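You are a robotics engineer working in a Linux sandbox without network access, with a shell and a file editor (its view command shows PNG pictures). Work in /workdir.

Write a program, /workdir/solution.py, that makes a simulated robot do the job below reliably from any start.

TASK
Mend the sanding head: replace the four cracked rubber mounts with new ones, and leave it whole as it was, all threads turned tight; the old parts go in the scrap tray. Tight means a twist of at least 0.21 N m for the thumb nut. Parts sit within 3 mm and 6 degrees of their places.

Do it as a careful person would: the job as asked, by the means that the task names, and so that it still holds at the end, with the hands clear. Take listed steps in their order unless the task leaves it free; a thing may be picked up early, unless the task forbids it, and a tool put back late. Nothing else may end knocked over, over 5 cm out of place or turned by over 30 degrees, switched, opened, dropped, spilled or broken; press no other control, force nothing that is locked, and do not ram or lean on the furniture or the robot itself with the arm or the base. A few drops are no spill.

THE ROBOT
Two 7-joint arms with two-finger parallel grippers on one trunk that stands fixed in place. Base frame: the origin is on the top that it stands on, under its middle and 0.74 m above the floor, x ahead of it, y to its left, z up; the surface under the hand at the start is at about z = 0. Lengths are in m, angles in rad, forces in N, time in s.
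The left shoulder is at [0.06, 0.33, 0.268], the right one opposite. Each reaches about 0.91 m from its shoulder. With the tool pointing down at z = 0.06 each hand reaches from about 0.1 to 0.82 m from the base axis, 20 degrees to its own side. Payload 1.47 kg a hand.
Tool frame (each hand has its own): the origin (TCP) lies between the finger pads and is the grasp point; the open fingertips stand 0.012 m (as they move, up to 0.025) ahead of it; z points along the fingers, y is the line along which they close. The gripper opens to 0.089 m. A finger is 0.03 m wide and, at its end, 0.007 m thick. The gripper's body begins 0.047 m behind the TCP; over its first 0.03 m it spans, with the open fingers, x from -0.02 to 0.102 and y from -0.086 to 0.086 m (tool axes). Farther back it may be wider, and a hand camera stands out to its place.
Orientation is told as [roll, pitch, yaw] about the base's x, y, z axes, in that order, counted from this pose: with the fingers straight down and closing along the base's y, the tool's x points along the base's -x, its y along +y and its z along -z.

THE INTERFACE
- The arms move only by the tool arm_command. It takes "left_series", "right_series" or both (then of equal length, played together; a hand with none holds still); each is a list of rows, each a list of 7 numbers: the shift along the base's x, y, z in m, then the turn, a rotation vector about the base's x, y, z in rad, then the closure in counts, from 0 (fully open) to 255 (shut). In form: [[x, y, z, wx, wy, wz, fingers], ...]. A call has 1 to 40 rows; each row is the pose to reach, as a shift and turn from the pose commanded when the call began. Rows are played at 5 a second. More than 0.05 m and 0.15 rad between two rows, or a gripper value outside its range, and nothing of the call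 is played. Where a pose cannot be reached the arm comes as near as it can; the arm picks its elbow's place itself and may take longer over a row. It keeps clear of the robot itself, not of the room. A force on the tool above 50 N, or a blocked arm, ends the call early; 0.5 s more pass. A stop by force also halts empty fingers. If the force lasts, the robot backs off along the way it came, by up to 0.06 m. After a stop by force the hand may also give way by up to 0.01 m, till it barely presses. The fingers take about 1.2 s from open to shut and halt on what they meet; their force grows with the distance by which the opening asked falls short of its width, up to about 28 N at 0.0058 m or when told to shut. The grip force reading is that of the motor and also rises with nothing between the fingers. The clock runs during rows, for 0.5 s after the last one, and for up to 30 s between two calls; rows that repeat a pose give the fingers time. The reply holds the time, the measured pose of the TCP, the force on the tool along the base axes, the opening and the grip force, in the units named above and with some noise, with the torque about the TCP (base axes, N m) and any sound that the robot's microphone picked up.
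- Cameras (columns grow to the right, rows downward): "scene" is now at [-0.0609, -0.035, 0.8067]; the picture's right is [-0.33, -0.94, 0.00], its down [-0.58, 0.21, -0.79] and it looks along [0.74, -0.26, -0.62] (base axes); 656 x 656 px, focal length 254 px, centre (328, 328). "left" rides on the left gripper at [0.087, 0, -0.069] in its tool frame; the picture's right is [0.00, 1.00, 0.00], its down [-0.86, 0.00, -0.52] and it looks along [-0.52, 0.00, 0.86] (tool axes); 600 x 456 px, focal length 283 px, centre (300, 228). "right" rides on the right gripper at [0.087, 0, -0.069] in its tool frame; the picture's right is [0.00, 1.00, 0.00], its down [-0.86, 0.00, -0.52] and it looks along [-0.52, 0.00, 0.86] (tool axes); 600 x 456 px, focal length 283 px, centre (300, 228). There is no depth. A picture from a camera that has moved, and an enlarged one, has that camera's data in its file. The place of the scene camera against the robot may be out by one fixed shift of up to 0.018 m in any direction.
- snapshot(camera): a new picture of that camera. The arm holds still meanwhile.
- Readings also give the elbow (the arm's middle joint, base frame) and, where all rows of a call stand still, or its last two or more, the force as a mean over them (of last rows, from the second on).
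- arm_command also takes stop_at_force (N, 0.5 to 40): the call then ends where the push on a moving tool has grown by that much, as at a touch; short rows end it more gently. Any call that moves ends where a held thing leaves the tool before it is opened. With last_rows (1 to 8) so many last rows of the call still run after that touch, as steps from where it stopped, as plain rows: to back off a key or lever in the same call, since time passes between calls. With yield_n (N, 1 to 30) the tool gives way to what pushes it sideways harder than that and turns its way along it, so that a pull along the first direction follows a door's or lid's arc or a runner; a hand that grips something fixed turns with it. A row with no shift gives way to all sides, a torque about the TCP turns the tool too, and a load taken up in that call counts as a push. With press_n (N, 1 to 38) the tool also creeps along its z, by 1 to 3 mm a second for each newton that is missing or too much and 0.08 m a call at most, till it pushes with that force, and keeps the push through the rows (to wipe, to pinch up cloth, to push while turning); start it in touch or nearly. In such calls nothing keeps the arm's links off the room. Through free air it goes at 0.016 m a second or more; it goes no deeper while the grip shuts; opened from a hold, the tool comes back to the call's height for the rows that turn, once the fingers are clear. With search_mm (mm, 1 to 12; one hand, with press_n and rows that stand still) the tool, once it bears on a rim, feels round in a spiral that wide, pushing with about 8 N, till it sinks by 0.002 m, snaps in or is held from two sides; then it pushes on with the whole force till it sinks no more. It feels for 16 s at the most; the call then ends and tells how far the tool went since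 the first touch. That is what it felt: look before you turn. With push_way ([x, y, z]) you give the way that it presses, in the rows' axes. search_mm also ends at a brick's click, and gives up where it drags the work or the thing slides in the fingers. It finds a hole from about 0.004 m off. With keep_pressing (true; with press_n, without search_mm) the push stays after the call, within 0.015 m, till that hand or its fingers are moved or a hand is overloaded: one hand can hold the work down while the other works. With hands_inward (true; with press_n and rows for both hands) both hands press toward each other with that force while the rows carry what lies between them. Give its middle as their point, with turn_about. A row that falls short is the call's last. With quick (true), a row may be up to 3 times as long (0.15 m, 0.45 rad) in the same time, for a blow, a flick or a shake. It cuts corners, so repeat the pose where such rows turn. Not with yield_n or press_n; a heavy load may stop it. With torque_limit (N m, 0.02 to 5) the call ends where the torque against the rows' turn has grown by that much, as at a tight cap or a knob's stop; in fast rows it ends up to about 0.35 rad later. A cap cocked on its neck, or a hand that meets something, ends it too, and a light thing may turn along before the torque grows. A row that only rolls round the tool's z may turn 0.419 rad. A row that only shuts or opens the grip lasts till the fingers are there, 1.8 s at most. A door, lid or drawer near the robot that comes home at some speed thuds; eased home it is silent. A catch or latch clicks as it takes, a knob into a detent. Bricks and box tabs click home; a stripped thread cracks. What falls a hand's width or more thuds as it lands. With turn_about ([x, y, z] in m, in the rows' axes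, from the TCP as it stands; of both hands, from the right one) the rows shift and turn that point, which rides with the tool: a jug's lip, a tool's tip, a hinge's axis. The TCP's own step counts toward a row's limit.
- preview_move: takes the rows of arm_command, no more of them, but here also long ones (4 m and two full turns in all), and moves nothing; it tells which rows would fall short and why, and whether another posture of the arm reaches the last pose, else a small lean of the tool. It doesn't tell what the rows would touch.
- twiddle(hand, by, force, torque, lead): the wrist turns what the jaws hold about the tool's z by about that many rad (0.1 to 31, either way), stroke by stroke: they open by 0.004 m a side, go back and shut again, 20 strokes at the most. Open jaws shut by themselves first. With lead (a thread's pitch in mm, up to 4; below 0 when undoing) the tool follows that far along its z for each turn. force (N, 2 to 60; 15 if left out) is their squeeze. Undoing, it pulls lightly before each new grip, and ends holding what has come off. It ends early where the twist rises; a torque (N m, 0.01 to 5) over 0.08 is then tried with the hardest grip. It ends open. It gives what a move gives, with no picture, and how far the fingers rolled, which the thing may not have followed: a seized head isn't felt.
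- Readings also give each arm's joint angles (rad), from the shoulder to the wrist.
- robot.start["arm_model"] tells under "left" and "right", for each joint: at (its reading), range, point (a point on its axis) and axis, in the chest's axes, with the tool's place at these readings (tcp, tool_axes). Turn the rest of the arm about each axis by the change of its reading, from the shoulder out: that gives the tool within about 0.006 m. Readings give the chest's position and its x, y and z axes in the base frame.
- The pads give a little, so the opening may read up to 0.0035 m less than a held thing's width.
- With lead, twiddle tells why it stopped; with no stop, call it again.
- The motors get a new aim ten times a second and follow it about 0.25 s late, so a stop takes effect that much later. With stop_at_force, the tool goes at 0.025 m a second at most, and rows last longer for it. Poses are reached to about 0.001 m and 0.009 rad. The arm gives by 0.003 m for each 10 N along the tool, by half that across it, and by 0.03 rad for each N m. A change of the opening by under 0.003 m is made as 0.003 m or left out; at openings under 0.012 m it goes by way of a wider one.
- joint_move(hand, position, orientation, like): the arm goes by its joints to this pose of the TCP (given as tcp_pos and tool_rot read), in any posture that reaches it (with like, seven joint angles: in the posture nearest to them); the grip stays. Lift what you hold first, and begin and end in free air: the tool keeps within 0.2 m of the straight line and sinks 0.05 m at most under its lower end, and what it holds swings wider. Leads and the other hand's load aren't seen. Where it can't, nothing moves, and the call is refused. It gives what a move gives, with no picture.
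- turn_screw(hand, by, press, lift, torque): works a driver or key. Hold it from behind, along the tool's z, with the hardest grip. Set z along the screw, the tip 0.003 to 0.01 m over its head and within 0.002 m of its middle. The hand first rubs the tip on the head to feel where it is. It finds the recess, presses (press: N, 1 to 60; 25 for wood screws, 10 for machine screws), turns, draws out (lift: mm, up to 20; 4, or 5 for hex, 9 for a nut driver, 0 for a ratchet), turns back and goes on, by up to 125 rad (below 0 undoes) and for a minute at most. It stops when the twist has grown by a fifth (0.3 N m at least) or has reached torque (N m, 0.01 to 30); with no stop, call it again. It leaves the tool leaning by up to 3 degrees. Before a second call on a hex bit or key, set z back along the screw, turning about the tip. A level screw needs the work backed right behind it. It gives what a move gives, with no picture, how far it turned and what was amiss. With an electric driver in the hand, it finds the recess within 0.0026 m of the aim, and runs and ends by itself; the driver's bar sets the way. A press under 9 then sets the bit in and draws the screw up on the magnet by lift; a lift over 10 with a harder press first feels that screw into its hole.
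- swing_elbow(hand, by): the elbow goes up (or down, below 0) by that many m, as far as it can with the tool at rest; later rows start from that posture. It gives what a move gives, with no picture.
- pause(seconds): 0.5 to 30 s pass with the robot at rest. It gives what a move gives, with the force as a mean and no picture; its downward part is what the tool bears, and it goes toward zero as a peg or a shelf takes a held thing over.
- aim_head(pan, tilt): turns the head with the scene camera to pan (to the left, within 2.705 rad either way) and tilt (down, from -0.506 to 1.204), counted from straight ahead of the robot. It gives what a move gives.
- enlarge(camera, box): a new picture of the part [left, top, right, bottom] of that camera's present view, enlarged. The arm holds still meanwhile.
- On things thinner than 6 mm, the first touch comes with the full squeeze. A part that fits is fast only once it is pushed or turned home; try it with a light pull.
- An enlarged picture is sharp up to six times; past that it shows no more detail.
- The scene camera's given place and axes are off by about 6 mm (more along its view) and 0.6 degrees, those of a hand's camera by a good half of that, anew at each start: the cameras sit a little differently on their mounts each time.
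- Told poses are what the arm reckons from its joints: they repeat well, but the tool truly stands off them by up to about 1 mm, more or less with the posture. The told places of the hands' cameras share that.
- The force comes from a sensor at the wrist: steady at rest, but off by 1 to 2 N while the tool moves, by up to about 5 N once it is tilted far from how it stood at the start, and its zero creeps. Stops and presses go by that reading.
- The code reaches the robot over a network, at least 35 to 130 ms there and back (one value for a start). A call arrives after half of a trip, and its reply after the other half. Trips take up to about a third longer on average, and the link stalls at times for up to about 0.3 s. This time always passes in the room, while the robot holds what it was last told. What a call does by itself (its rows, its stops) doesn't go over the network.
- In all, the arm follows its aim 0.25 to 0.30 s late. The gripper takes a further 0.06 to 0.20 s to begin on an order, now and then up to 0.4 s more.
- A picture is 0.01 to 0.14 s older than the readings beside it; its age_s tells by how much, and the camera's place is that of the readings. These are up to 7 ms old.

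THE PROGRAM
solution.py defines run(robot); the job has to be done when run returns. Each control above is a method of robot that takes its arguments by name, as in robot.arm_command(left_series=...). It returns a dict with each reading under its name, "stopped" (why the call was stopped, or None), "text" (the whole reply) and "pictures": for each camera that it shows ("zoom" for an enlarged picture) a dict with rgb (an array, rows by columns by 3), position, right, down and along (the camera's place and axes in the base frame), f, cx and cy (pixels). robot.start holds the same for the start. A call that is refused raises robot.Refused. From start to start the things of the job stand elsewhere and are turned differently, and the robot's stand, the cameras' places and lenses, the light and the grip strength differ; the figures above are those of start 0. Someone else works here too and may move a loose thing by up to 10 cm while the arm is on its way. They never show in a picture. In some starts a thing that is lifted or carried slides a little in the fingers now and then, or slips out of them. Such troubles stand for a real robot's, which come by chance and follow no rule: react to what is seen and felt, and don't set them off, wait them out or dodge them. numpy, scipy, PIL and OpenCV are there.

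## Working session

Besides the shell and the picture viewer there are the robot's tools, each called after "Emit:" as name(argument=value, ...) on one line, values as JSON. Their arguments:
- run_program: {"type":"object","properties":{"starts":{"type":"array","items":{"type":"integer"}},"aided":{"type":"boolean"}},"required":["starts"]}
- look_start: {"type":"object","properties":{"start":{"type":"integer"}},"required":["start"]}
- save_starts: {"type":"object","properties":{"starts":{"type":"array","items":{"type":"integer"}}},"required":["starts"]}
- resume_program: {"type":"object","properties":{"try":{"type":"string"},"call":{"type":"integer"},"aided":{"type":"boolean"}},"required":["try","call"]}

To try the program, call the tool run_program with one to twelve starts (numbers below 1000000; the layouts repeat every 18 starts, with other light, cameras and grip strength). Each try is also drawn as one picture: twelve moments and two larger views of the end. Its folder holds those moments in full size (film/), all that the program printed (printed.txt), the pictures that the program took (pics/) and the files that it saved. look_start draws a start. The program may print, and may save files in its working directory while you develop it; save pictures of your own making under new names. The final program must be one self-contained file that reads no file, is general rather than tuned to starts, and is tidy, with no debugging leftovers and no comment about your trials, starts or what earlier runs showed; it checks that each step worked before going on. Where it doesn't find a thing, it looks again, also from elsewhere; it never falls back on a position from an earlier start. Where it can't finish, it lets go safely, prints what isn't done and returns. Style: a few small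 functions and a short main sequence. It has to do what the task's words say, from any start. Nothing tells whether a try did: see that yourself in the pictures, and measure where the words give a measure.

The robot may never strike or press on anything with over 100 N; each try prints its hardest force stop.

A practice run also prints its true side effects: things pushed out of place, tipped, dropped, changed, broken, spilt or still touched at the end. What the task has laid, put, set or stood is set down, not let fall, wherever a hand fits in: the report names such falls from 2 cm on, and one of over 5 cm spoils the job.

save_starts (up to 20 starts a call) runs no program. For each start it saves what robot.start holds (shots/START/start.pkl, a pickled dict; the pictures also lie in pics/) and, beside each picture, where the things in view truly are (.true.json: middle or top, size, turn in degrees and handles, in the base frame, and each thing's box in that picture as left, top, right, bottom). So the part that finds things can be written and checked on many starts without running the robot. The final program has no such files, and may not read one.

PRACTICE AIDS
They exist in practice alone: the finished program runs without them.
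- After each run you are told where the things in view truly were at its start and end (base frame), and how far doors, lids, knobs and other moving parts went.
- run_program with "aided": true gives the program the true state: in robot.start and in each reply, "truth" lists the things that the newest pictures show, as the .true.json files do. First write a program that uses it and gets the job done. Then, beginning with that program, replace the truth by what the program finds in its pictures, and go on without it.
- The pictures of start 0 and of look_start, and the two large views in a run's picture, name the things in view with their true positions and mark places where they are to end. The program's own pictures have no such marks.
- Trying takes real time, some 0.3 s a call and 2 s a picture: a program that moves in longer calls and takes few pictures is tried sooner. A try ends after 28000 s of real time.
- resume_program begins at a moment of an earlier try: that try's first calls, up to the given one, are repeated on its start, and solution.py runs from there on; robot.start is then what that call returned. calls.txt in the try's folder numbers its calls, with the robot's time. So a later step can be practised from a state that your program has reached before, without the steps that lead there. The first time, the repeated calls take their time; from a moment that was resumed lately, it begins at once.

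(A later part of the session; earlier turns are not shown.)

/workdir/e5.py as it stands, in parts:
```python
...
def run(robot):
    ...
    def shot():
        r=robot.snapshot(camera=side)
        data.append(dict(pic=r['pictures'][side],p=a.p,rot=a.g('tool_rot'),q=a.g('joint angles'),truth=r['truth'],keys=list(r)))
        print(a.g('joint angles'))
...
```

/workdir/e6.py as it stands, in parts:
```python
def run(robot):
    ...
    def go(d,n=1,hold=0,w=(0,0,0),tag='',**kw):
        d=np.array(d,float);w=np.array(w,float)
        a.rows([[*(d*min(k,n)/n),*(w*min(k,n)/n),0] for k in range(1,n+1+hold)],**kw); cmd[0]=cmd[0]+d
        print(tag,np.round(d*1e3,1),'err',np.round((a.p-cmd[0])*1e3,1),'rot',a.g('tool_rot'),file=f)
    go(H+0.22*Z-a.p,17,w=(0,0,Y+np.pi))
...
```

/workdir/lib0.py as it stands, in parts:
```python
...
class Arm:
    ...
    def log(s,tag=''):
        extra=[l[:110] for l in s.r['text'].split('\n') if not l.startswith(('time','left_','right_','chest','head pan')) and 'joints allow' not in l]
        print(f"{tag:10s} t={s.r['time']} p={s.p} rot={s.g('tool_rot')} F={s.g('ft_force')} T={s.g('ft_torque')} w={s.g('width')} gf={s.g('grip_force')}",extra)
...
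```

```bash
mkdir -p /workdir/dev; cd /workdir; cat > /tmp/cls.py <<'E'
import pickle,json,glob,numpy as np,cv2
np.set_printoptions(precision=2,suppress=True,linewidth=200)
def chroma(rgb):
    l=np.log(cv2.GaussianBlur(rgb.astype('f4'),(0,0),1.0)+4)
    return l[...,[0,2]]-l[...,1:2], l[...,1]
def proj(pic,P):
    A=np.array([pic['right'],pic['down'],pic['along']]); d=(P-pic['position'])@A.T
    return d[...,:2]/d[...,2:]*pic['f']+[pic['cx']-.5,pic['cy']-.5]
rows=[]
for s in (0,4,8,1,3,7):
    D=pickle.load(open(f'runs/008_start{s}/survey.pkl','rb')); H,Y=D['H'],D['Y']
    U=np.array([np.cos(Y),np.sin(Y),0]);V=np.array([-np.sin(Y),np.cos(Y),0])
    uu,vv=np.meshgrid(np.arange(-.6,.4,.003),np.arange(.4,-.4,-.003))
    P=H+uu[...,None]*U+vv[...,None]*V
    ims=[]
    for i in (0,1,2,5):
        pic=D['data'][i]['pic']; px=proj(pic,P).astype('f4')
        ims.append(cv2.remap(pic['rgb'],px[...,0],px[...,1],1))
        if i==2:
            ab,l=chroma(pic['rgb']); m=(ab.sum(2)<-0.18)&(np.abs(ab[...,0]-ab[...,1])<0.4)&(l>np.log(35)); g=np.median(ab[m],0); gl=np.median(l[m])
            o=[]
            for n,(u,v) in dict(grey=(-.3,-.1),grey2=(-.36,-.15),floor=(0,-.3),floor2=(-.15,-.28)).items():
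                q=proj(pic,H+u*U+v*V).astype(int)
                if 0<=q[0]<600 and 0<=q[1]<456: o.append(f'{n} {ab[q[1],q[0]]-g} {l[q[1],q[0]]-gl:.2f}')
            print(s,*o)
    rows.append(np.hstack(ims))
cv2.imwrite('/tmp/m.png',np.vstack(rows)[...,::-1])
E
python3 /tmp/cls.py
```

```text
0 grey [0.13 0.15] 0.26 grey2 [0.13 0.14] 0.22 floor [0.14 0.08] 0.77 floor2 [0.15 0.07] 0.60
4 grey [0.13 0.14] 0.28 grey2 [0.12 0.14] 0.16 floor [0.14 0.07] 0.77 floor2 [0.14 0.07] 0.61
8 grey [0.12 0.14] 0.34 grey2 [0.12 0.15] 0.39 floor [0.13 0.07] 0.83 floor2 [0.14 0.07] 0.69
1 grey [0.13 0.13] 0.25 grey2 [0.12 0.14] 0.30 floor [0.15 0.06] 0.76 floor2 [0.14 0.06] 0.59
3 grey [0.13 0.14] 0.27 grey2 [0.12 0.14] 0.30 floor [0.13 0.07] 0.81 floor2 [0.14 0.07] 0.61
7 grey [0.12 0.14] 0.28 grey2 [0.12 0.14] 0.32 floor [0.13 0.08] 0.77 floor2 [0.14 0.08] 0.62
```

View /tmp/m.png

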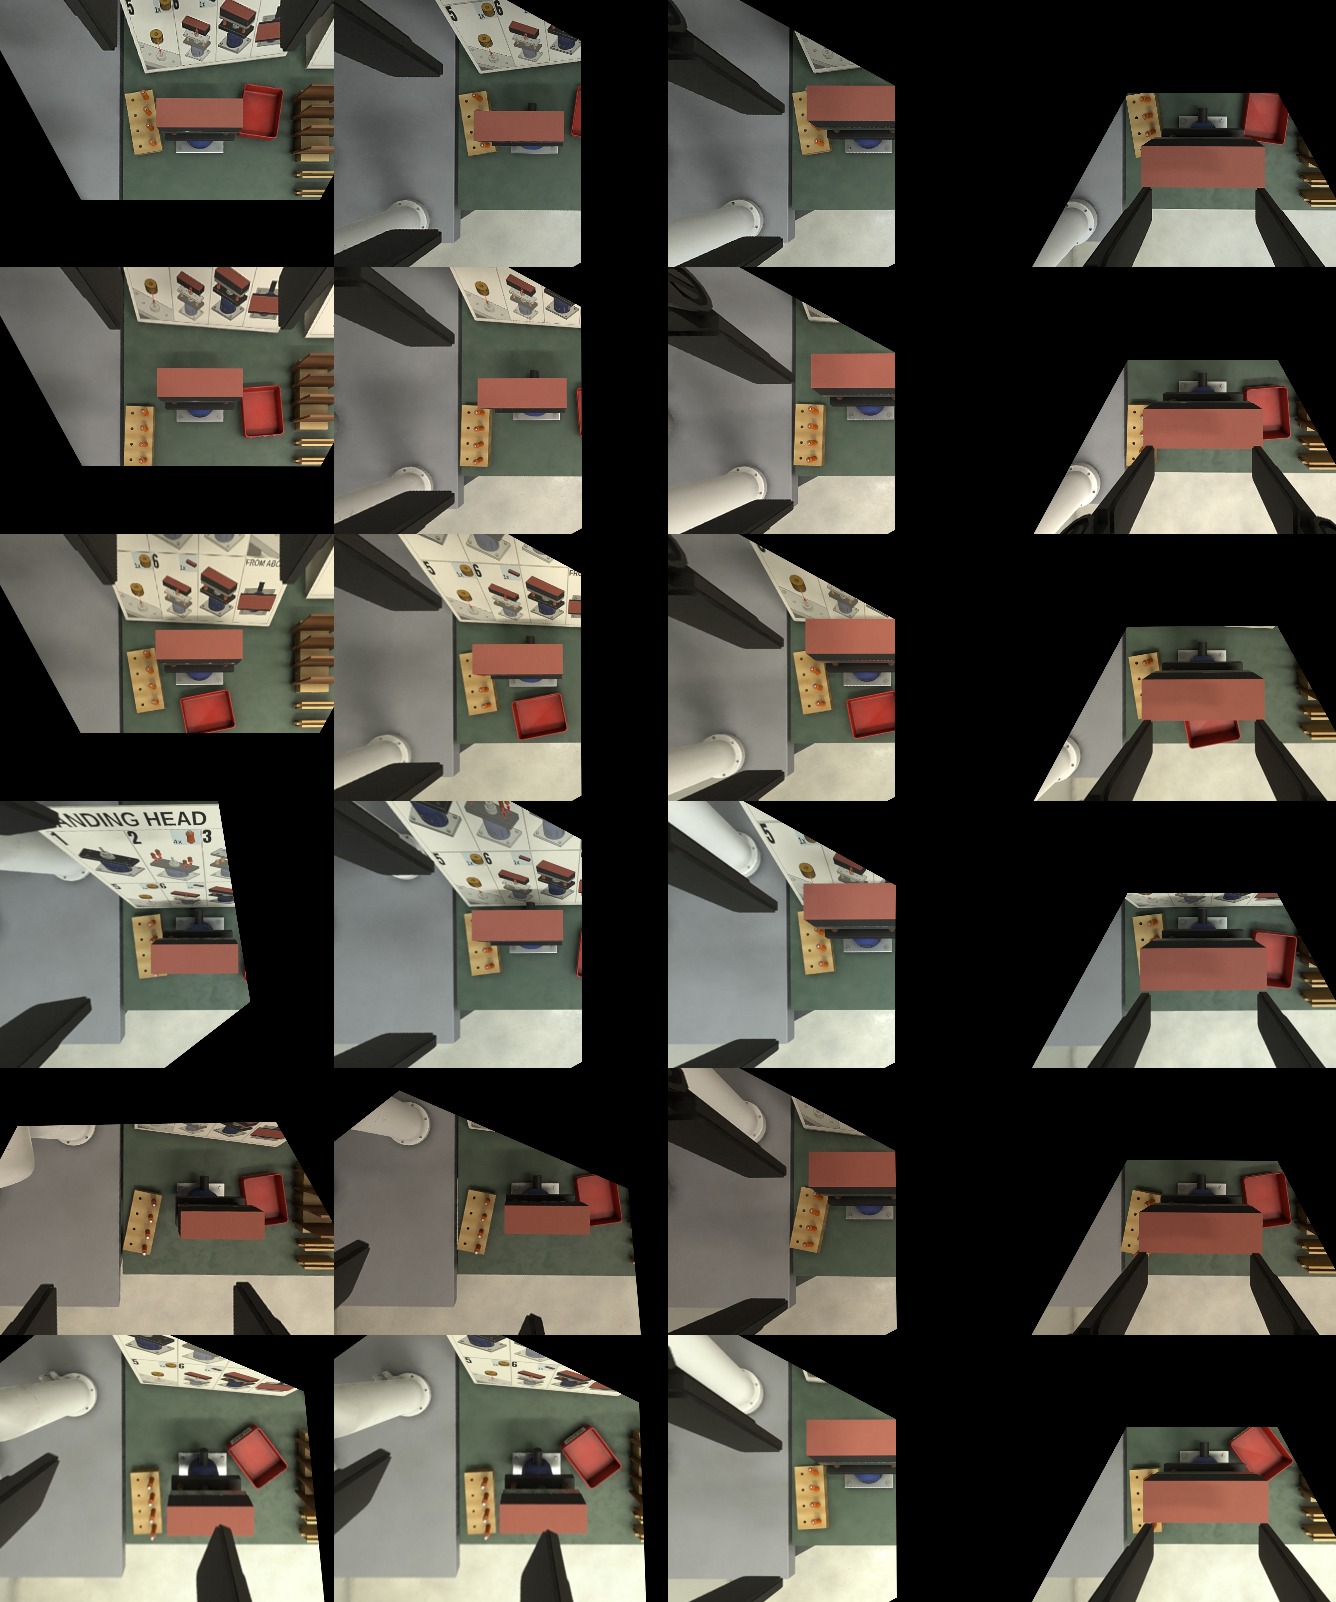

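```bash
cd /workdir; cat > dev/main.py <<'E'
from collections import namedtuple

import cv2
import numpy as np
from scipy.optimize import least_squares
from scipy.spatial.transform import Rotation

# log(red / green) and log(blue / green), less those of the green bench
PALETTE = dict(bench=(0, 0), grey=(0.125, 0.15), floor=(0.14, 0.06), salmon=(0.62, 0.0), red=(1.05, -0.03),
               wood=(0.35, -0.33), orange=(0.85, -1.1), brass=(0.3, -0.9), brown=(0.45, -0.25))

Kind = namedtuple('Kind', 'name colour length width height grip')
PAD = Kind('pad', 'salmon', 0.174, 0.058, 0.034, -0.002)
PLATE = Kind('plate', 'grey', 0.170, 0.058, 0.010, 0.0125)
WASHER = Kind('washer', 'grey', 0.024, 0.024, 0.006, 0.0203)
NUT = Kind('nut', 'brass', 0.028, 0.028, 0.012, 0.0145)
OLD = Kind('old mount', 'brown', 0.016, 0.016, 0.030, 0.005)
NEW = Kind('new mount', 'orange', 0.016, 0.016, 0.030, 0.005)
TRAY = Kind('tray', 'red', 0.140, 0.110, 0.030, 0)
BLOCK = Kind('block', 'wood', 0.176, 0.080, 0.016, 0)
SEAT_TOP = {PAD: 0.141, NUT: 0.132, WASHER: 0.120, PLATE: 0.114, OLD: 0.104, NEW: 0.104}
MOUNT_HOLES = [(0.062, 0.018), (-0.062, 0.018), (0.062, -0.018), (-0.062, -0.018)]

TRAVEL_Z = 0.19
CAMERA = np.array([-0.087, 0, 0.069])
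UP = np.array([0, 0, 1.0])


class Lost(Exception):
    pass


class Unfinished(Exception):
    pass


def turned(points, yaw):
    points = np.array(points, float)
    x, y = points[..., 0].copy(), points[..., 1].copy()
    points[..., 0] = x * np.cos(yaw) - y * np.sin(yaw)
    points[..., 1] = x * np.sin(yaw) + y * np.cos(yaw)
    return points


def wrapped(angle, period=2 * np.pi):
    return (angle + period / 2) % period - period / 2


def lattice(half_x, half_y, step):
    xs, ys = (np.linspace(-half, half, 2 * int(round(half / step)) + 1) for half in (half_x, half_y))
    return np.stack(np.meshgrid(xs, ys, [0.0], indexing='ij'), -1)[:, :, 0]


class Thing:
    def __init__(self, kind, top, yaw=0.0):
        self.kind, self.top, self.yaw = kind, np.array(top, float), yaw

    def point(self, local):
        return self.top + turned(local, self.yaw)

    def local(self, points):
        return turned(points - self.top, -self.yaw)


# ---------------------------------------------------------------- seeing

def chroma(rgb):
    logs = np.log(cv2.GaussianBlur(rgb.astype('f4'), (0, 0), 1.0) + 4)
    return logs[..., [0, 2]] - logs[..., 1:2], logs[..., 1]


def bench_tint(rgb):
    tint, light = chroma(rgb)
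    green = (tint.sum(2) < -0.18) & (abs(tint[..., 0] - tint[..., 1]) < 0.4) & (light > np.log(35))
    return np.median(tint[green], 0) if green.mean() > 0.005 else None


class View:
    def __init__(self, picture, white, fix=np.zeros(6)):
        self.picture = picture
        self.centre = np.array([picture['cx'], picture['cy']]) - 0.5
        tint, self.light = chroma(picture['rgb'])
        self.label = np.argmin([((tint - white - colour) ** 2).sum(2) for colour in PALETTE.values()], 0)
        self.label[self.light < np.log(30)] = -1
        self.correct(fix)

    def correct(self, fix):
        axes = np.array([self.picture[axis] for axis in ('right', 'down', 'along')])
        self.origin = self.picture['position'] + fix[:3] @ axes
        self.axes = Rotation.from_rotvec(fix[3:]).as_matrix() @ axes

    def pixel(self, points):
        rays = (points - self.origin) @ self.axes.T
        return rays[..., :2] / np.maximum(rays[..., 2:], 1e-3) * self.picture['f'] + self.centre

    def place(self, pixels, z):
        rays = np.c_[(pixels - self.centre) / self.picture['f'], np.ones(len(pixels))] @ self.axes
        return self.origin + rays * (z - self.origin[2]) / rays[:, 2:]

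    def sample(self, image, points):
        return cv2.remap(image.astype('f4'), self.pixel(points).astype('f4'), None, cv2.INTER_LINEAR)

    def shows(self, colour, points):
        return self.sample(self.label == list(PALETTE).index(colour), points)


def stencil(kind, yaw, step):
    border = max(2 * step, kind.width / 6)
    half = step * np.ceil((np.hypot(kind.length, kind.width) / 2 + border) / step)
    x, y, _ = np.moveaxis(abs(turned(lattice(half, half, step), -yaw)), -1, 0)
    beyond = np.hypot(x, y) - kind.width / 2 if kind.length == kind.width else \
        np.maximum(x - kind.length / 2, y - kind.width / 2)
    inside, around = beyond < 0, (beyond >= 0) & (beyond < border)
    return (inside / inside.sum() - around / around.sum()).astype('f4')


def match(views, kind, centre, reach):
    step = kind.width / 14
    points = centre + lattice(reach + kind.length * 0.7, reach + kind.length * 0.7, step)
    mask = np.max([view.shows(kind.colour, points) for view in views], 0)
    near = np.linalg.norm(points - centre, axis=2) <= reach
    yaws = np.radians(np.arange(0, 180, 5)) if kind.length > kind.width else [0.0]
    scores = np.array([cv2.filter2D(mask, -1, stencil(kind, yaw, step)) * near for yaw in yaws])
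    turn, i, j = np.unravel_index(scores.argmax(), scores.shape)
    return Thing(kind, points[i, j], yaws[turn]), scores.max()


def rim(kind):
    if kind.length == kind.width:
        angles = np.linspace(0, 2 * np.pi, 48, endpoint=False)
        normals = np.c_[np.cos(angles), np.sin(angles), 0 * angles]
        return normals * kind.width / 2, normals
    along = np.linspace(-0.85, 0.85, 24)[:, None]
    normals = np.repeat([[1, 0, 0], [0, 1, 0], [-1, 0, 0], [0, -1, 0]], len(along), 0)
    return (normals + turned(normals, np.pi / 2) * np.tile(along, (4, 1))) * [kind.length / 2, kind.width / 2, 0], normals


def edges(view, thing, reach):
    points, normals = rim(thing.kind)
    lines = thing.point(points[:, None] + normals[:, None] * np.linspace(-reach, reach, 31)[:, None])
    inside = view.shows(thing.kind.colour, lines)
    seen = view.sample(np.ones_like(view.light), lines).min(1) > 0.99
    good = seen & (inside[:, :4].mean(1) > 0.9) & (inside[:, -4:].mean(1) < 0.1)
    offsets = (inside.sum(1, keepdims=True) - 15.5) / 15 * reach
    return view.pixel(thing.point(points + normals * offsets))[good], points[good], normals[good]


def fit(views, thing, reaches, fix=None):
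    def misfit(x):
        trial = Thing(thing.kind, [x[0], x[1], thing.top[2]], x[2])
        for view in views if fix is not None else []:
            view.correct(x[4:])
        return np.concatenate([((trial.local(view.place(pixels, trial.top[2])) - points) * normals).sum(1) - x[3]
                               for view, (pixels, points, normals) in zip(views, found)] + [[x[3]]])

    x = np.r_[thing.top[:2], thing.yaw, 0, [] if fix is None else fix]
    for reach in reaches:
        found = [edges(view, thing, reach) for view in views]
        x = least_squares(misfit, x, loss='soft_l1', f_scale=2e-4).x
        thing.top[:2], thing.yaw = x[:2], x[2]
    if fix is not None:
        fix[:] = x[4:]
    return (abs(misfit(x)) < 7e-4).sum() / len(views) / len(rim(thing.kind)[0])


# ---------------------------------------------------------------- moving

class Hand:
    def __init__(self, robot, side):
        self.robot, self.side = robot, side
        self.shoulder = np.array([0.06, 0.33 if side == 'left' else -0.33, 0])
        self.closure, self.held = 0.0, None
        self.fix, self.white = np.zeros(6), None
        self.note(robot.start, trust=1)

    def read(self, name):
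        return np.array(self.reply[f'{self.side}_{name}'])

    def note(self, reply, trust):
        self.reply = reply
        position, angles = self.read('tcp_pos'), self.read('tool_rot')
        if trust < 1 and not reply['stopped'] and np.linalg.norm(position - self.position) < 0.004:
            self.position = self.position + trust * (position - self.position)
            self.angles = self.angles + trust * wrapped(angles - self.angles)
        else:
            wrist = self.read('joint angles')[6] * (1 if self.side == 'left' else -1)
            expected = self.bearing(position) + np.pi + wrist
            angles[2] = expected + wrapped(angles[2] - expected)
            self.position, self.angles = position, angles
        if self.held and self.read('width') < self.held.kind.width / 2:
            self.held = None
            raise Lost
        return reply

    def bearing(self, position):
        return np.arctan2(*(position - self.shoulder)[1::-1])

    def reachable_yaw(self, position, yaw):
        return self.bearing(position) + (yaw - self.bearing(position)) % (2 * np.pi)

    def play(self, rows, trust=0.3, **options):
        series = [[*map(float, row), self.closure] for row in rows]
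        return self.note(self.robot.arm_command(**{self.side + '_series': series}, **options), trust)

    def go(self, position, yaw=None, pitch=0.0, step=0.035, **options):
        position = np.array(position, float)
        angles = np.array([0, pitch, self.angles[2] if yaw is None else self.reachable_yaw(position, yaw)])
        while True:
            shift, turn = position - self.position, angles - self.angles
            count = int(max(1, np.ceil(np.linalg.norm(shift) / step), np.ceil(np.linalg.norm(turn) / 0.14)))
            shares = np.arange(1, min(count, 20) + 1)[:, None] / count
            turns = Rotation.from_euler('xyz', self.angles + shares * turn) * Rotation.from_euler('xyz', self.angles).inv()
            self.position, self.angles = self.position + shares[-1] * shift, self.angles + shares[-1] * turn
            reply = self.play(np.c_[shares * shift, turns.as_rotvec()], **options)
            if count <= 20 or reply['stopped']:
                return not reply['stopped']

    def level(self, z, **options):
        return self.go([*self.position[:2], z], **options)

    def feel(self, z, force=3):
        return not self.level(z, step=0.003, stop_at_force=force)

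    def travel(self, position, yaw):
        height = max(TRAVEL_Z, position[2])
        if self.position[2] < TRAVEL_Z - 0.005:
            self.level(TRAVEL_Z)
        self.go([*position[:2], height], yaw)
        if position[2] < height:
            self.go(position, yaw)

    def jaws(self, opening):
        self.closure = float(np.clip(255 * (1 - opening / 0.089), 0, 255))
        self.play(np.zeros((1, 6)), trust=0)

    def look(self):
        picture = self.robot.snapshot(camera=self.side)['pictures'][self.side]
        if self.white is None:
            self.white = bench_tint(picture['rgb'])
        return View(picture, self.white, self.fix)

    def zoom(self, point, radius):
        ray = Rotation.from_euler('xyz', self.angles).inv().apply(point - self.position) - CAMERA
        depth = ray @ [0.517, 0, -0.856]
        half = max(38, 283 * radius / depth) * np.array([600 / 456, 1])
        middle = np.clip([300, 228] + 283 * np.array([ray[1], ray @ [0.856, 0, 0.517]]) / depth, half, [600, 456] - half)
        box = [int(round(edge)) for edge in np.r_[middle - half, middle + half]]
        return View(self.robot.enlarge(camera=self.side, box=box)['pictures']['zoom'], self.white, self.fix)


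# ---------------------------------------------------------------- the bench

class Bench:
    STEP = 0.005

    def __init__(self, head, idle_hand):
        self.head, self.idle_hand, self.things = head, idle_hand, []
        self.cells = head.point(lattice(0.6, 0.45, self.STEP)) * [1, 1, 0]
        self.green, self.grey = np.zeros((2, *self.cells.shape[:2]), bool)

    def add(self, view):
        green = view.shows('bench', self.cells) > 0.9
        self.green |= cv2.morphologyEx(green.astype('u1'), cv2.MORPH_OPEN, np.ones((3, 3))) > 0
        self.grey |= view.shows('grey', self.cells) > 0.9

    def outline(self):
        return cv2.fillConvexPoly(np.zeros(self.green.shape, 'u1'), cv2.convexHull(cv2.findNonZero(self.green.astype('u1'))), 1) > 0

    def at(self, grid, points):
        index = np.round(self.head.local(points)[..., :2] / self.STEP).astype(int) + np.array(grid.shape) // 2
        index = np.clip(index, 0, np.array(grid.shape) - 1)
        return grid[index[..., 0], index[..., 1]]

    def obstacles(self, but=None):
        u, v, _ = np.moveaxis(self.head.local(self.cells), -1, 0)
        outline = self.outline()
        unknown = ~self.green & (outline | (v > 0) & outline.any(1, keepdims=True)) & ((abs(u) > 0.1) | (abs(v) > 0.08))
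        clouds = [self.head.point(lattice(0.086, 0.038, 0.01) - [0, 0, 0.061]), self.head.point(lattice(0.055, 0.055, 0.01) - [0, 0, 0.133]),
                  self.head.point(lattice(0.012, 0.03, 0.01) + [0, 0.065, -0.07]),
                  self.idle_hand + lattice(0.1, 0.1, 0.02) + UP]
        for thing in self.things:
            half = np.array([thing.kind.length, thing.kind.width]) / 2
            unknown &= (abs(thing.local(self.cells)[..., :2]) > half + 0.025).any(2)
            if thing is not but:
                clouds.append(thing.point(rim(thing.kind)[0] if thing.kind is TRAY else lattice(*half, 0.008)))
        unknown = cv2.morphologyEx(unknown.astype('u1'), cv2.MORPH_OPEN, np.ones((3, 3))) > 0
        clouds.append(self.cells[::2, ::2][unknown[::2, ::2]] + 0.27 * UP)
        return np.vstack([cloud.reshape(-1, 3) for cloud in clouds])


def hand_boxes(opening):
    """back, front, half width, underside"""
    half = opening / 2
    return [(-0.015, 0.015, half + 0.008, -0.025), (-0.018, 0.018, half + 0.016, -0.015), (-0.02, 0.02, half + 0.03, 0.01),
            (-0.02, 0.02, half + 0.042, 0.025), (-0.102, 0.02, 0.05, 0.047), (-0.02, 0.02, 0.086, 0.047), (-0.102, 0.05, 0.06, 0.08)]


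def room(cloud, position, yaw, boxes):
    x, y, z = turned(cloud - position, -yaw).T
    return min(np.max([back - x, x - front, abs(y) - half, 2 * (under - z)], 0).min() for back, front, half, under in boxes)


def opening_for(kind):
    return kind.width + 0.014


def parking_place(hand, bench, kind, supports):
    cloud = bench.obstacles()
    cloud = cloud[np.linalg.norm((cloud - bench.head.top)[:, :2], axis=1) < 0.5]
    bare = cv2.morphologyEx(supports.astype('u1'), cv2.MORPH_CLOSE, np.ones((2, 2)))
    margin = cv2.distanceTransform(bare, cv2.DIST_L2, 3) * bench.STEP
    footprint = lattice(kind.length / 2, kind.width / 2, 0.01).reshape(-1, 3)
    boxes = hand_boxes(opening_for(kind)) + [(-kind.length / 2, kind.length / 2, kind.width / 2, -0.1)]
    best = None
    for spot in bench.cells[::3, ::3][margin[::3, ::3] > kind.width / 2 + 0.01]:
        for yaw in bench.head.yaw + np.pi * np.array([1, 0.5, 1.5]):
            edge = bench.at(margin, spot + turned(footprint, yaw)).min()
            if edge < 0.01 or np.linalg.norm(spot - hand.shoulder) < 0.24:
                continue
            space = room(cloud, spot + (kind.height + kind.grip) * UP, yaw, boxes)
            score = min(space, 0.03) + 0.3 * min(edge, 0.05) - 0.05 * np.linalg.norm((spot - bench.head.top)[:2]) \
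                - 0.002 * abs(yaw - bench.head.yaw - np.pi)
            if best is None or score > best[0]:
                best = score, space, Thing(kind, spot + kind.height * UP, yaw)
    return best


def grip_yaw(hand, bench, thing, top=None):
    top = thing.top if top is None else top
    cloud = bench.obstacles(but=thing)
    round_part = thing.kind.length == thing.kind.width
    yaws = bench.head.yaw + np.radians(np.arange(0, 360, 15)) if round_part else thing.yaw + np.array([0, np.pi])

    def merit(yaw):
        twist = hand.reachable_yaw(top, yaw) - hand.bearing(top)
        space = room(cloud, top + thing.kind.grip * UP, yaw, hand_boxes(opening_for(thing.kind)))
        return min(space, 0.02) - 0.001 * abs(wrapped(yaw - bench.head.yaw - np.pi)) - (abs(twist - np.pi) > 2.7)
    return max(yaws, key=merit)


# ---------------------------------------------------------------- the job

def first_guess(robot):
    views = [View(picture, bench_tint(picture['rgb'])) for picture in robot.start['pictures'].values()
             if bench_tint(picture['rgb']) is not None]
    floor = lattice(0.8, 0.8, 0.01)
    green = np.max([view.shows('bench', floor) for view in views], 0) * (np.linalg.norm(floor, axis=2) < 0.75) > 0.9
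    middle = np.median(floor[green], 0)
    pad, score = match(views, PAD, middle + SEAT_TOP[PAD] * UP, 0.3)
    return pad.top if score > 0.2 else middle + SEAT_TOP[PAD] * UP


def survey(robot):
    guess = first_guess(robot)
    side, idle = ('left', 'right') if guess[1] > 0 else ('right', 'left')
    hand = Hand(robot, side)
    hand.level(0.305)
    hand.go([*guess[:2], 0.305])
    hand.go([*guess[:2], 0.29], hand.bearing(guess) + np.pi)
    views = [hand.look()]
    head, score = match(views, PAD, guess, 0.2)
    head.yaw = hand.bearing(head.top) + wrapped(head.yaw - hand.bearing(head.top), np.pi)
    print('head', guess, head.top, head.yaw, score)
    for turn, place in ((1.5, (0, 0, 0.07)), (1, (0, 0, 0.06)), (0.5, (0, 0, 0.06))):
        hand.go(head.point(place), head.yaw + turn * np.pi)
        views.append(hand.look())
    share = fit(views, head, (0.012, 0.005, 0.002), hand.fix)
    print('calib', share, head.top, np.degrees(head.yaw), hand.fix)
    for turn, place in ((0.5, (0.12, -0.12, 0.14)), (0.5, (-0.16, -0.1, 0.14)), (1, (-0.2, -0.02, 0.12))):
        hand.go(head.point(place), head.yaw + turn * np.pi)
        views.append(hand.look())
    bench = Bench(head, np.array(robot.start[idle + '_tcp_pos']))
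    for view in views:
        bench.add(view)
    for kind in (TRAY, BLOCK):
        thing, score = match(views, kind, head.top * [1, 1, 0] + 0.016 * UP, 0.35)
        thing.top[2] = kind.height
        print(kind.name, thing.top, np.degrees(thing.yaw), score)
        bench.things.append(thing)
    return hand, bench
E
cat > /tmp/t1.py <<'E'
import sys,pickle,time; sys.path.insert(0,'dev')
from main import *
np.set_printoptions(precision=4,suppress=True,linewidth=200)
import json,glob
class R: pass
for s in range(18):
    r=R(); r.start=pickle.load(open(f'shots/{s}/start.pkl','rb'))
    t=time.time(); g=first_guess(r)
    T=[t['centre'] for f in glob.glob(f'shots/{s}/pics/*.true.json') for t in json.load(open(f))['things'] if t['name']=='sanding pad']
    print(s,g,T[:1],round(time.time()-t,1))
for s in (0,4,5,8,1,3,7):
    D=pickle.load(open(f'runs/008_start{s}/survey.pkl','rb')); H,Y=D['H'],D['Y']
    pics=[D['data'][i]['pic'] for i in (6,3,4,5)]
    w=bench_tint(pics[0]['rgb']); views=[View(p,w) for p in pics]
    t=time.time()
    pad,sc=match(views[:1],PAD,np.r_[H[:2]+[.05,.03],.141],0.2); fix=np.zeros(6)
    sh=fit(views,pad,(0.012,0.005,0.002),fix)
    print(s,round(sc,2),round(sh,2),(pad.top-H)[:2]*1e3,np.degrees(wrapped(pad.yaw-Y,np.pi)).round(2),fix[:3]*1e3,np.degrees(fix[3:]),round(time.time()-t,1))
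E
python3 /tmp/t1.py; python3 cal0.py | grep pose | cut -c1-150
```

```text
0 [ 0.5031 -0.4103  0.141 ] [[0.506, -0.414, 0.124]] 0.2
1 [0.4844 0.4224 0.141 ] [[0.484, 0.435, 0.124]] 0.1
2 [0.476  0.4248 0.141 ] [[0.484, 0.435, 0.124]] 0.1
3 [0.4772 0.4296 0.141 ] [[0.484, 0.435, 0.124]] 0.1
4 [ 0.4983 -0.3975  0.141 ] [[0.506, -0.414, 0.124]] 0.1
5 [ 0.6561 -0.3655  0.141 ] [[0.506, -0.414, 0.124]] 0.1
6 [0.4786 0.4305 0.141 ] [[0.484, 0.435, 0.124]] 0.1
7 [0.4817 0.43   0.141 ] [[0.484, 0.435, 0.124]] 0.1
8 [ 0.5396 -0.4399  0.141 ] [[0.541, -0.449, 0.124]] 0.1
9 [0.4838 0.432  0.141 ] [[0.484, 0.435, 0.124]] 0.1
10 [0.4899 0.4241 0.141 ] [[0.484, 0.435, 0.124]] 0.1
11 [ 0.5072 -0.4079  0.141 ] [[0.506, -0.414, 0.124]] 0.1
12 [0.5106 0.4607 0.141 ] [[0.484, 0.435, 0.124]] 0.1
13 [ 0.4996 -0.3844  0.141 ] [[0.47, -0.378, 0.124]] 0.1
14 [0.4841 0.4365 0.141 ] [[0.484, 0.435, 0.124]] 0.1
15 [0.4744 0.4403 0.141 ] [[0.484, 0.435, 0.124]] 0.1
16 [ 0.5344 -0.4203  0.141 ] [[0.506, -0.414, 0.124]] 0.1
17 [ 0.5007 -0.4051  0.141 ] [[0.506, -0.414, 0.124]] 0.1
0 0.86 0.93 [-1.9762 -0.917 ] -4.51 [5.7755 0.3511 2.262 ] [-0.0454  2.343  -3.5326] 0.3
4 0.93 0.9 [-1.0827 -0.9166] -8.42 [11.5745  5.99    0.9512] [ 0.1665  4.3967 -7.1508] 0.1
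5 0.86 0.88 [-2.0461 -1.2344] 8.03 [-12.5147   1.9766   2.1708] [-0.1889 -4.0983  7.1293] 0.1
8 0.87 0.84 [-1.1438  1.4133] -4.03 [5.5336 1.9459 1.296 ] [-0.6199  2.2876 -3.7147] 0.1
1 0.77 0.85 [-0.589  -0.1956] 87.6 [85.8213 73.6902 47.9133] [ -0.1599  46.9923 -79.6901] 0.3
3 0.86 0.91 [ 0.5808 -1.8918] -36.52 [51.224  15.5015 11.4755] [  0.2902  18.3469 -30.9478] 0.2
7 0.83 0.84 [1.1749 0.2746] -19.91 [24.9137  1.6524  5.5419] [  0.0133   9.9518 -17.2275] 0.2
0 pose t [ -1.63 -22.62  39.75] r [ 0.07 -0.12  0.32] f,k% [0. 0.] [0. 0.] pad [ -2.09  -0.88 -43.23] 0.1 [0. 0.] res [0.22 0.17 0.29 0.14 0.34 0.2  0
4 pose t [0.14 2.32 5.17] r [0.34 0.18 0.16] f,k% [0. 0.] [0. 0.] pad [-1.27 -1.05 -4.18] 0.05 [0. 0.] res [0.07 0.35 0.31 0.3  0.23 0.18 0.26]
5 pose t [-1.31 -0.5   5.15] r [-0.14 -0.15  0.39] f,k% [0. 0.] [0. 0.] pad [-2.34 -1.05 -2.72] 0.2 [0. 0.] res [0.37 0.34 0.24 0.29 0.16 0.17 0.3 ]
8 pose t [ -0.48  29.63 -45.66] r [-0.45  0.09  0.21] f,k% [0. 0.] [0. 0.] pad [-1.46  1.33 55.77] 0.51 [0. 0.] res [0.23 0.53 0.29 0.3  0.17 0.13 0.4
1 pose t [ -2.14 -15.57  25.38] r [-0.06 -0.24 -0.16] f,k% [0. 0.] [0. 0.] pad [ -0.85   0.42 -24.63] 0.3 [0. 0.] res [0.38 0.54 0.36 0.19 0.23 0.2  0
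3 pose t [  1.38 -40.1   71.63] r [ 0.42 -0.44  0.39] f,k% [0. 0.] [0. 0.] pad [  0.84  -1.59 -79.2 ] 0.09 [0. 0.] res [0.12 0.24 0.12 0.34 0.11 0.12]
7 pose t [ -4.53 -27.75  49.16] r [ 0.04 -0.28  0.13] f,k% [0. 0.] [0. 0.] pad [  0.93   0.23 -51.35] 0.29 [0. 0.] res [0.42 0.35 0.23 0.19 0.14 0.16]
```

```bash
cd /workdir; python3 - <<'E'
s=open('dev/main.py').read()
a=s.index("    share = fit(views, head, (0.012"); b=s.index("    for turn, place in ((0.5, (0.12")
s=s[:a]+s[b:]
s=s.replace("""    bench = Bench(head, np.array""","""    share = fit(views, head, (0.012, 0.005, 0.002), hand.fix)
    print('calib', share, head.top, np.degrees(head.yaw), hand.fix)
    bench = Bench(head, np.array""")
s+='''

def look_down(hand, bench, thing):
    yaw = bench.head.yaw + np.pi
    height = np.array([*thing.top[:2], TRAVEL_Z])
    if thing.kind.length > thing.kind.width:
        hand.travel(height + max(0, thing.top[2] - 0.1) * UP, yaw + wrapped(thing.yaw - yaw, np.pi))
        return hand.zoom(thing.top, 0.11)
    hand.travel(height + turned([0.08, 0, 0], yaw), yaw)
    return hand.zoom(thing.top, 0.035)


def locate(hand, bench, thing):
    view = look_down(hand, bench, thing)
    found, score = match([view], thing.kind, thing.top, 0.02)
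    share = fit([view], found, (0.004, 0.0015))
    dev_locate(thing, found, score, share)


def pick(hand, bench, thing, yaw=None):
    yaw = grip_yaw(hand, bench, thing) if yaw is None else yaw
    grip = thing.top + thing.kind.grip * UP
    hand.travel(np.array([*grip[:2], TRAVEL_Z]), yaw)
    hand.jaws(opening_for(thing.kind))
    hand.level(thing.top[2] + 0.032)
    if hand.feel(grip[2], 6):
        print('touch at pick', hand.position[2] - grip[2])
    if thing.kind is NUT and thing.top[2] > 0.1:
        for _ in range(6):
            reply = hand.note(hand.robot.twiddle(hand=hand.side, by=-25, lead=-1.25), 1)
            if hand.read('width') < thing.kind.width + 0.002:
                break
    hand.jaws(0)
    hand.held = thing
    hand.level(hand.position[2] + 0.012, step=0.004)
    hand.level(TRAVEL_Z)
    hand.zoom(hand.position, 0.1 if thing.kind.length > 0.1 else 0.025)


def release(hand):
    kind, hand.held = hand.held.kind, None
    hand.jaws(opening_for(kind))
    hand.level(hand.position[2] + 0.03, step=0.015)


def set_down(hand, bench, top, yaw):
    thing = hand.held
    hand.travel(top + (thing.kind.grip + 0.015) * UP, yaw)
    hand.feel(top[2] + thing.kind.grip - 0.012)
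    print('set down', thing.kind.name, 'dz', hand.position[2] - thing.kind.grip - top[2])
    thing.top, thing.yaw = top.copy(), yaw
    release(hand)


def insert(hand, bench, place, yaw, depth):
    thing = hand.held
    seat = place + thing.kind.grip * UP
    hand.travel(seat + (depth + 0.006) * UP, yaw)
    hand.zoom(hand.position, 0.1 if thing.kind.length > 0.1 else 0.025)
    hand.feel(seat[2] - 0.004, 4)
    short = hand.position[2] - seat[2]
    print('insert', thing.kind.name, 'short', short)
    if thing.kind is PAD:
        hand.play(np.zeros((10, 6)), trust=1, press_n=25)
        print('pressed', hand.position[2] - seat[2])
    elif thing.kind is NUT:
        hand.held = None
        for _ in range(5):
            reply = hand.note(hand.robot.twiddle(hand=hand.side, by=25, lead=1.25, torque=0.3), 1)
            print('nut', hand.position[2] - seat[2])
            if 'stopped' in reply['text'] and 'stopped: it' in reply['text'] or hand.position[2] - seat[2] < 0.0005:
                break
        hand.held = thing
    elif short > 0.002:
        hand.play(np.zeros((2, 6)), trust=1, press_n=8, search_mm=4)
        print('searched', hand.position[2] - seat[2])
    thing.top = place.copy()
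    release(hand)


def transfer(hand, bench, thing, deliver, yaw=None, look=True):
    for attempt in range(3):
        try:
            if look:
                locate(hand, bench, thing)
            pick(hand, bench, thing, yaw)
            return deliver()
        except Lost:
            print('LOST', thing.kind.name)
            hand.jaws(0.089)
            dev_search(hand, bench, thing)
            look, yaw = True, None
    raise Unfinished


def run(robot):
    hand, bench = survey(robot)
    head = bench.head
    tray, block = bench.things
    along, across = head.yaw + np.pi, head.yaw + np.pi / 2
    spots = {}
    for kind in (PLATE, NUT, WASHER, PAD):
        best = parking_place(hand, bench, kind, bench.green)
        if best is None or best[1] < 0.015:
            best = parking_place(hand, bench, kind, bench.green | bench.grey)
        print('park', kind.name, best[:2], head.local(best[2].top), np.degrees(best[2].yaw - head.yaw))
        spots[kind] = best[2]
        bench.things.append(best[2])
    dev_map(bench)
    for kind in (PAD, NUT, WASHER, PLATE):
        thing = spots[kind]
        top, yaw = thing.top, thing.yaw
        thing.top, thing.yaw = np.array([*head.top[:2], SEAT_TOP[kind]]), along
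        transfer(hand, bench, thing, lambda: set_down(hand, bench, top, yaw), along, look=False)
    holes = [np.array([*head.point([u, v, 0])[:2], SEAT_TOP[NEW]]) for u, v in MOUNT_HOLES]
    for hole, (a, b) in zip(holes, ((1, 1), (1, -1), (-1, 1), (-1, -1))):
        old = Thing(OLD, hole)
        locate(hand, bench, old)
        old.top = hole

        def scrap():
            dev_update(tray)
            top = tray.point([0.03 * a, 0.02 * b, 0.004])
            set_down(hand, bench, top, grip_yaw(hand, bench, old, top))
        transfer(hand, bench, old, scrap, across, look=False)
    for hole in holes:
        new = dev_new(hand, bench, block)
        transfer(hand, bench, new, lambda: insert(hand, bench, hole, across, 0.006))
    for kind, depth in ((PLATE, 0.028), (WASHER, 0.018), (NUT, 0.012), (PAD, 0.02)):
        transfer(hand, bench, spots[kind], lambda: insert(hand, bench, np.array([*head.top[:2], SEAT_TOP[kind]]), along, depth))
        if kind is not PAD:
            hand.travel(np.array([*head.top[:2], 0.2]), along)
            hand.zoom(head.top - 0.02 * UP, 0.1)
    hand.travel(head.top + 0.1 * UP, along)
    hand.look()
'''
open('dev/main.py','w').write(s)
E
cat > dev/wrap.py <<'E'

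# ======== development wrapper
import builtins, pickle, traceback, time as _time
np.set_printoptions(precision=4, suppress=True, linewidth=200)
LOG = open('log.txt', 'w')
TRUTH = {}
DEV = {}
def print(*a):
    builtins.print(*a, file=LOG, flush=True)
def _short(t):
    return f"{t['name'][:9]} {t['centre']} y{t['yaw']} t{t['tilt']}"
class Spy:
    def __init__(s, robot):
        s._r = robot; s.start = robot.start; s.Refused = robot.Refused; s.n = 0; s.side = None; s.seen = set(); s.last = None; s.pics = []
    def __getattr__(s, name):
        f = getattr(s._r, name)
        def call(**kw):
            r = f(**kw); s.n += 1
            side = next((k[:-7] for k in kw if k.endswith('_series')), kw.get('hand'))
            opts = {k: v for k, v in kw.items() if not k.endswith('_series') and k != 'hand'}
            if side:
                extra = [l[:150] for l in r['text'].split('\n') if not l.startswith(('time', 'left_', 'right_', 'chest', 'head pan')) and 'joints allow' not in l]
                g = lambda k: np.array(r[side + '_' + k]); s.last = {k: r[side + '_' + k] for k in ('tcp_pos', 'tool_rot', 'width')}
                print(f"  {s.n} {name[:7]} t={r['time']} p={g('tcp_pos')} r={g('tool_rot')} F={g('ft_force')} w={g('width')}", opts or '', extra or '')
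            else:
                print(f"  {s.n} {name}")
                s.pics.append(dict(n=s.n, arm=s.last, truth=r.get('truth'), fix=DEV['hand'].fix.copy() if 'hand' in DEV else None,
                                   held=DEV['hand'].held.kind.name if 'hand' in DEV and DEV['hand'].held else None))
            if r.get('truth') is not None:
                TRUTH['now'] = [t for t in r['truth'] if 'centre' in t and any(k in t['name'] for k in ('pad', 'nut', 'washer', 'mount', 'tray', 'block')) and 'walnut' not in t['name']]
                new = [_short(t) for t in TRUTH['now'] if _short(t) not in s.seen]
                s.seen.update(new)
                if new: print('      T', '; '.join(new))
            return r
        return call
NAMES = {'pad': 'sanding pad', 'plate': 'pad plate', 'washer': 'washer', 'nut': 'nut', 'old mount': 'cracked', 'new mount': 'new rubber', 'tray': 'tray', 'block': 'block'}
def _true(thing):
    c = [t for t in TRUTH['now'] if NAMES[thing.kind.name] in t['name']]
    return min(c, key=lambda t: np.linalg.norm(np.array(t['centre'][:2]) - thing.top[:2])) if c else None
def dev_update(thing):
    DEV['hand'].look()
    t = _true(thing)
    if t and np.linalg.norm(np.array(t['centre'][:2]) - thing.top[:2]) > 0.006:
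        print('MOVED', thing.kind.name, thing.top, _short(t)); thing.top[:2] = t['centre'][:2]; thing.yaw = np.radians(t['yaw']) + np.pi / 2 * (thing.kind in (TRAY, BLOCK))
def dev_locate(thing, found, score, share):
    t = _true(thing)
    if t is None or np.linalg.norm(np.array(t['centre'][:2]) - thing.top[:2]) > 0.015:
        dev_update(thing); look_down(DEV['hand'], DEV['bench'], thing); t = _true(thing)
        if t is None: raise Lost
    err = (found.top[:2] - t['centre'][:2]) * 1e3
    print('LOC', thing.kind.name, 'score %.2f share %.2f' % (score, share), 'err', err.round(1), 'vs expected', ((found.top - thing.top)[:2] * 1e3).round(1))
    if np.linalg.norm(err) < 3.5 and share > 0.5: thing.top[:2], thing.yaw = found.top[:2], found.yaw
    else: thing.top[:2], thing.yaw = np.array(t['centre'][:2]) + DEV['off'], np.radians(t['yaw'])
def dev_search(hand, bench, thing):
    for u, v in ((0, -0.1), (-0.2, -0.1), (0.15, -0.1)):
        hand.travel(bench.head.point([u, v, 0.14]), bench.head.yaw + np.pi / 2); hand.look()
        c = [t for t in TRUTH['now'] if NAMES[thing.kind.name] in t['name']]
        if thing.kind in (OLD, NEW): c = [t for t in c if t['tilt'] > 30 and (thing.kind is NEW or np.linalg.norm(t['centre'][:2] - bench.things[0].top[:2]) > 0.06)]
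        if c:
            t = c[0]; print('FOUND', _short(t))
            if t['tilt'] > 20 and not (t['tilt'] > 160 and thing.kind in (NUT, WASHER, PLATE)): raise Unfinished
            thing.top = np.array([*t['centre'][:2], t['foot_top_z'][1]]); thing.yaw = np.radians(t['yaw']); return
    raise Unfinished
def dev_new(hand, bench, block):
    hand.travel(np.array([*block.top[:2], 0.22]), bench.head.yaw + np.pi); dev_update(block)
    t = [t for t in TRUTH['now'] if 'new rubber' in t['name'] and t['centre'][2] < 0.04][0]
    return Thing(NEW, [*t['centre'][:2], 0.04])
def dev_map(bench):
    im = np.dstack([bench.grey * 120, bench.green * 160 + bench.grey * 80, bench.grey * 120]).astype('u1')
    c = bench.obstacles(); i = np.round(bench.head.local(c)[:, :2] / bench.STEP).astype(int) + np.array(im.shape[:2]) // 2
    ok = (i >= 0).all(1) & (i < im.shape[:2]).all(1); im[i[ok, 0], i[ok, 1]] = np.c_[255 - np.minimum(c[ok, 2], .27) * 900, 0 * c[ok, 2], 255 + 0 * c[ok, 2]]
    cv2.imwrite('map.png', cv2.resize(im.transpose(1, 0, 2)[::-1], None, fx=2, fy=2, interpolation=0))
_run, _survey = run, survey
def survey(robot):
    DEV['hand'], DEV['bench'] = _survey(robot)
    t = [t for t in robot.start['truth'] + TRUTH['now'] if t['name'] == 'sanding pad'][0]
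    DEV['off'] = DEV['bench'].head.top[:2] - t['centre'][:2]; print('offset', DEV['off'])
    return DEV['hand'], DEV['bench']
def run(robot):
    spy = Spy(robot); t0 = _time.time()
    try: _run(spy)
    except Exception: print(traceback.format_exc()); builtins.print(traceback.format_exc()[-300:])
    pickle.dump(dict(pics=spy.pics, head=(DEV['bench'].head.top, DEV['bench'].head.yaw) if 'bench' in DEV else None, white=DEV['hand'].white if 'hand' in DEV else None, fix=DEV['hand'].fix if 'hand' in DEV else None), open('dev.pkl', 'wb'))
    builtins.print('real time', round(_time.time() - t0))
E
cat dev/main.py dev/wrap.py > solution.py; python3 -c "import ast;ast.parse(open('solution.py').read())"
```

```text
(no output)
```

Emit:
run_program(starts=[4], aided=true)

```text
start 4: the program ran to its end; ended at 39 s after 25 calls; force stops 0; side effects: orbit pad is still touched; picture: runs/010_start4/film.png
truly, at the start (base frame, m): new rubber mount middle [0.307, -0.389, 0.028], turned -47.0 degrees; new rubber mount middle [0.339, -0.359, 0.028], turned -47.0 degrees; new rubber mount middle [0.372, -0.328, 0.028], turned -47.0 degrees; pad plate middle [0.506, -0.414, 0.109], turned -45.0 degrees; sanding pad middle [0.506, -0.414, 0.124], turned -45.0 degrees; scrap tray top [0.61, -0.56, 0.004], turned -40.0 degrees; leaflet middle [0.757, -0.207, 0.133], turned -49.0 degrees; spares block middle [0.309, -0.359, 0.008], turned -47.0 degrees; scrap tray middle [0.61, -0.56, 0.015], turned -40.0 degrees
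truly, at the end (base frame, m): new rubber mount middle [0.274, -0.42, 0.028], turned -47.0 degrees; new rubber mount middle [0.307, -0.389, 0.028], turned -47.0 degrees; new rubber mount middle [0.339, -0.359, 0.028], turned -47.0 degrees; new rubber mount middle [0.372, -0.328, 0.028], turned -47.0 degrees; pad plate middle [0.506, -0.414, 0.109], turned -45.0 degrees; sanding pad middle [0.505, -0.415, 0.175], turned -45.0 degrees; scrap tray top [0.61, -0.56, 0.004], turned -40.0 degrees; scrap tray middle [0.61, -0.56, 0.015], turned -40.0 degrees; spares block middle [0.309, -0.359, 0.008], turned -47.0 degrees; leaflet middle [0.757, -0.207, 0.133], turned -49.0 degrees; walnut panel middle [0.732, -0.647, 0.047], turned -45.0 degrees; walnut panel middle [0.696, -0.682, 0.047], turned -45.0 degrees; panel rack middle [0.75, -0.629, 0.012], turned -45.0 degrees; cross bar middle [0.659, -0.734, 0.015], turned -45.0 degrees; cross bar middle [0.622, -0.771, 0.015], turned -45.0 degrees
ile "solution.py", line 533, in call
    r = f(**kw); s.n += 1
           ~~~~~~~~~~~~^^
Refused: -116 is not a number from 0 to 600

real time 29
```

```bash
cd /workdir; sed -i 's/half = max(38, 283 \* radius \/ depth)/half = np.clip(283 * radius \/ depth, 38, 228)/' dev/main.py; cat dev/main.py dev/wrap.py > solution.py; cut -c1-210 runs/010_start4/log.txt | grep -v '^      T' | head -50
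```

```text
  1 arm_com t=1.3 p=[ 0.418  -0.4323  0.3053] r=[0. 0. 0.] F=[ 0.  -0.2  0.1] w=0.0888  
  2 arm_com t=2.6 p=[ 0.4987 -0.3971  0.3046] r=[ 0.     0.002 -0.002] F=[-0.3  0.3  0.1] w=0.0888  
  3 arm_com t=7.2 p=[ 0.4982 -0.3979  0.2914] r=[0.002 0.002 2.716] F=[-0.2  0.2  0.1] w=0.0888  
  4 arm_com t=8.3 p=[ 0.4984 -0.3971  0.2891] r=[0.002 0.    2.986] F=[-0.3  0.1 -0.1] w=0.0888  
  5 snapshot
head [ 0.4983 -0.3975  0.141 ] [ 0.5106 -0.4181  0.141 ] -0.785398163397448 0.8917849
  6 arm_com t=10.7 p=[ 0.5099 -0.4183  0.2111] r=[ 0.002 -0.006 -2.349] F=[0.  0.2 0.4] w=0.0888  
  7 snapshot
  8 arm_com t=13.9 p=[ 0.5104 -0.4184  0.2017] r=[0.    0.    2.356] F=[-0.2  0.1  0. ] w=0.0888  
  9 snapshot
  10 arm_com t=17.2 p=[ 0.5107 -0.4181  0.2013] r=[0.    0.    0.782] F=[-0.1 -0.2  0.2] w=0.0888  
  11 snapshot
  12 arm_com t=19.2 p=[ 0.5107 -0.5879  0.2811] r=[ 0.    -0.002  0.785] F=[-0.3  0.  -0.3] w=0.0888  
  13 snapshot
  14 arm_com t=21.9 p=[ 0.3269 -0.3758  0.2804] r=[-0.002  0.     0.785] F=[ 0.1  0.1 -0.2] w=0.0888  
  15 snapshot
  16 arm_com t=25.2 p=[ 0.3555 -0.2906  0.2606] r=[0.001 0.002 2.36 ] F=[-0.3  0.2 -0.5] w=0.0888  
  17 snapshot
calib 0.6071428571428571 [ 0.5051 -0.4151  0.141 ] -44.995446344346945 [-0.0003  0.0043  0.0003  0.0082  0.0028 -0.0005]
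tray [ 0.6072 -0.5487  0.03  ] 50.0 0.7332627
block [ 0.3169 -0.3695  0.016 ] 40.0 0.5617599
offset [-0.0009 -0.0011]
park plate (np.float64(0.029960000649094577), np.float64(0.025999999999999995)) [ 0.    -0.15  -0.131] 180.0
park nut (np.float64(0.03539531364385072), np.float64(0.030350987877313135)) [-0.15   0.12  -0.129] 180.0
park washer (np.float64(0.03065730446485862), np.float64(0.028999999999999998)) [ 0.165  0.12  -0.135] 90.0
park pad (np.float64(0.028079228740982284), np.float64(0.031004263139365763)) [-0.33   0.075 -0.107] 180.0
  18 arm_com t=29.0 p=[ 0.5052 -0.4156  0.1896] r=[0.    0.002 2.356] F=[-0.2  0.  -0.2] w=0.0888  
  19 arm_com t=30.3 p=[ 0.5051 -0.4153  0.1897] r=[0.    0.002 2.358] F=[0.  0.1 0.1] w=0.072  
  20 arm_com t=31.3 p=[ 0.5056 -0.4148  0.1731] r=[0.    0.002 2.358] F=[ 0.  -0.1 -0.1] w=0.072  
  21 arm_com t=34.4 p=[ 0.5052 -0.4151  0.1387] r=[0.002 0.002 2.358] F=[ 0.4  0.  -0.3] w=0.072 {'stop_at_force': 6} 
  22 arm_com t=36.4 p=[ 0.506  -0.4145  0.1397] r=[-0.002  0.004  2.358] F=[1.  2.6 1.7] w=0.058  
  23 arm_com t=37.9 p=[ 0.5046 -0.4152  0.1506] r=[-0.002  0.004  2.358] F=[-0.1  0.2 -1. ] w=0.058  ['heard: pop']
  24 arm_com t=39.0 p=[ 0.505  -0.4154  0.1902] r=[ 0.    -0.005  2.358] F=[ 0.1  0.  -1.4] w=0.058  
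Traceback (most recent call last):
  File "solution.py", line 596, in run
    try: _run(spy)
         ~~~~^^^^^
  File "solution.py", line 494, in run
    transfer(hand, bench, thing, lambda: set_down(hand, bench, top, yaw), along, look=False)
    ~~~~~~~~^^^^^^^^^^^^^^^^^^^^^^^^^^^^^^^^^^^^^^^^^^^^^^^^^^^^^^^^^^^^^^^^^^^^^^^^^^^^^^^^
  File "solution.py", line 466, in transfer
    pick(hand, bench, thing, yaw)
    ~~~~^^^^^^^^^^^^^^^^^^^^^^^^^
  File "solution.py", line 417, in pick
    hand.zoom(hand.position, 0.1 if thing.kind.length > 0.1 else 0.025)
    ~~~~~~~~~^^^^^^^^^^^^^^^^^^^^^^^^^^^^^^^^^^^^^^^^^^^^^^^^^^^^^^^^^^
  File "solution.py", line 248, in zoom
    return View(self.robot.enlarge(camera=self.side, box=box)['pictures']['zoom'], self.white, self.fix)
                ~~~~~~~~~~~~~~~~~~^^^^^^^^^^^^^^^^^^^^^^^^^^^
  File "solution.py", line 533, in call
```

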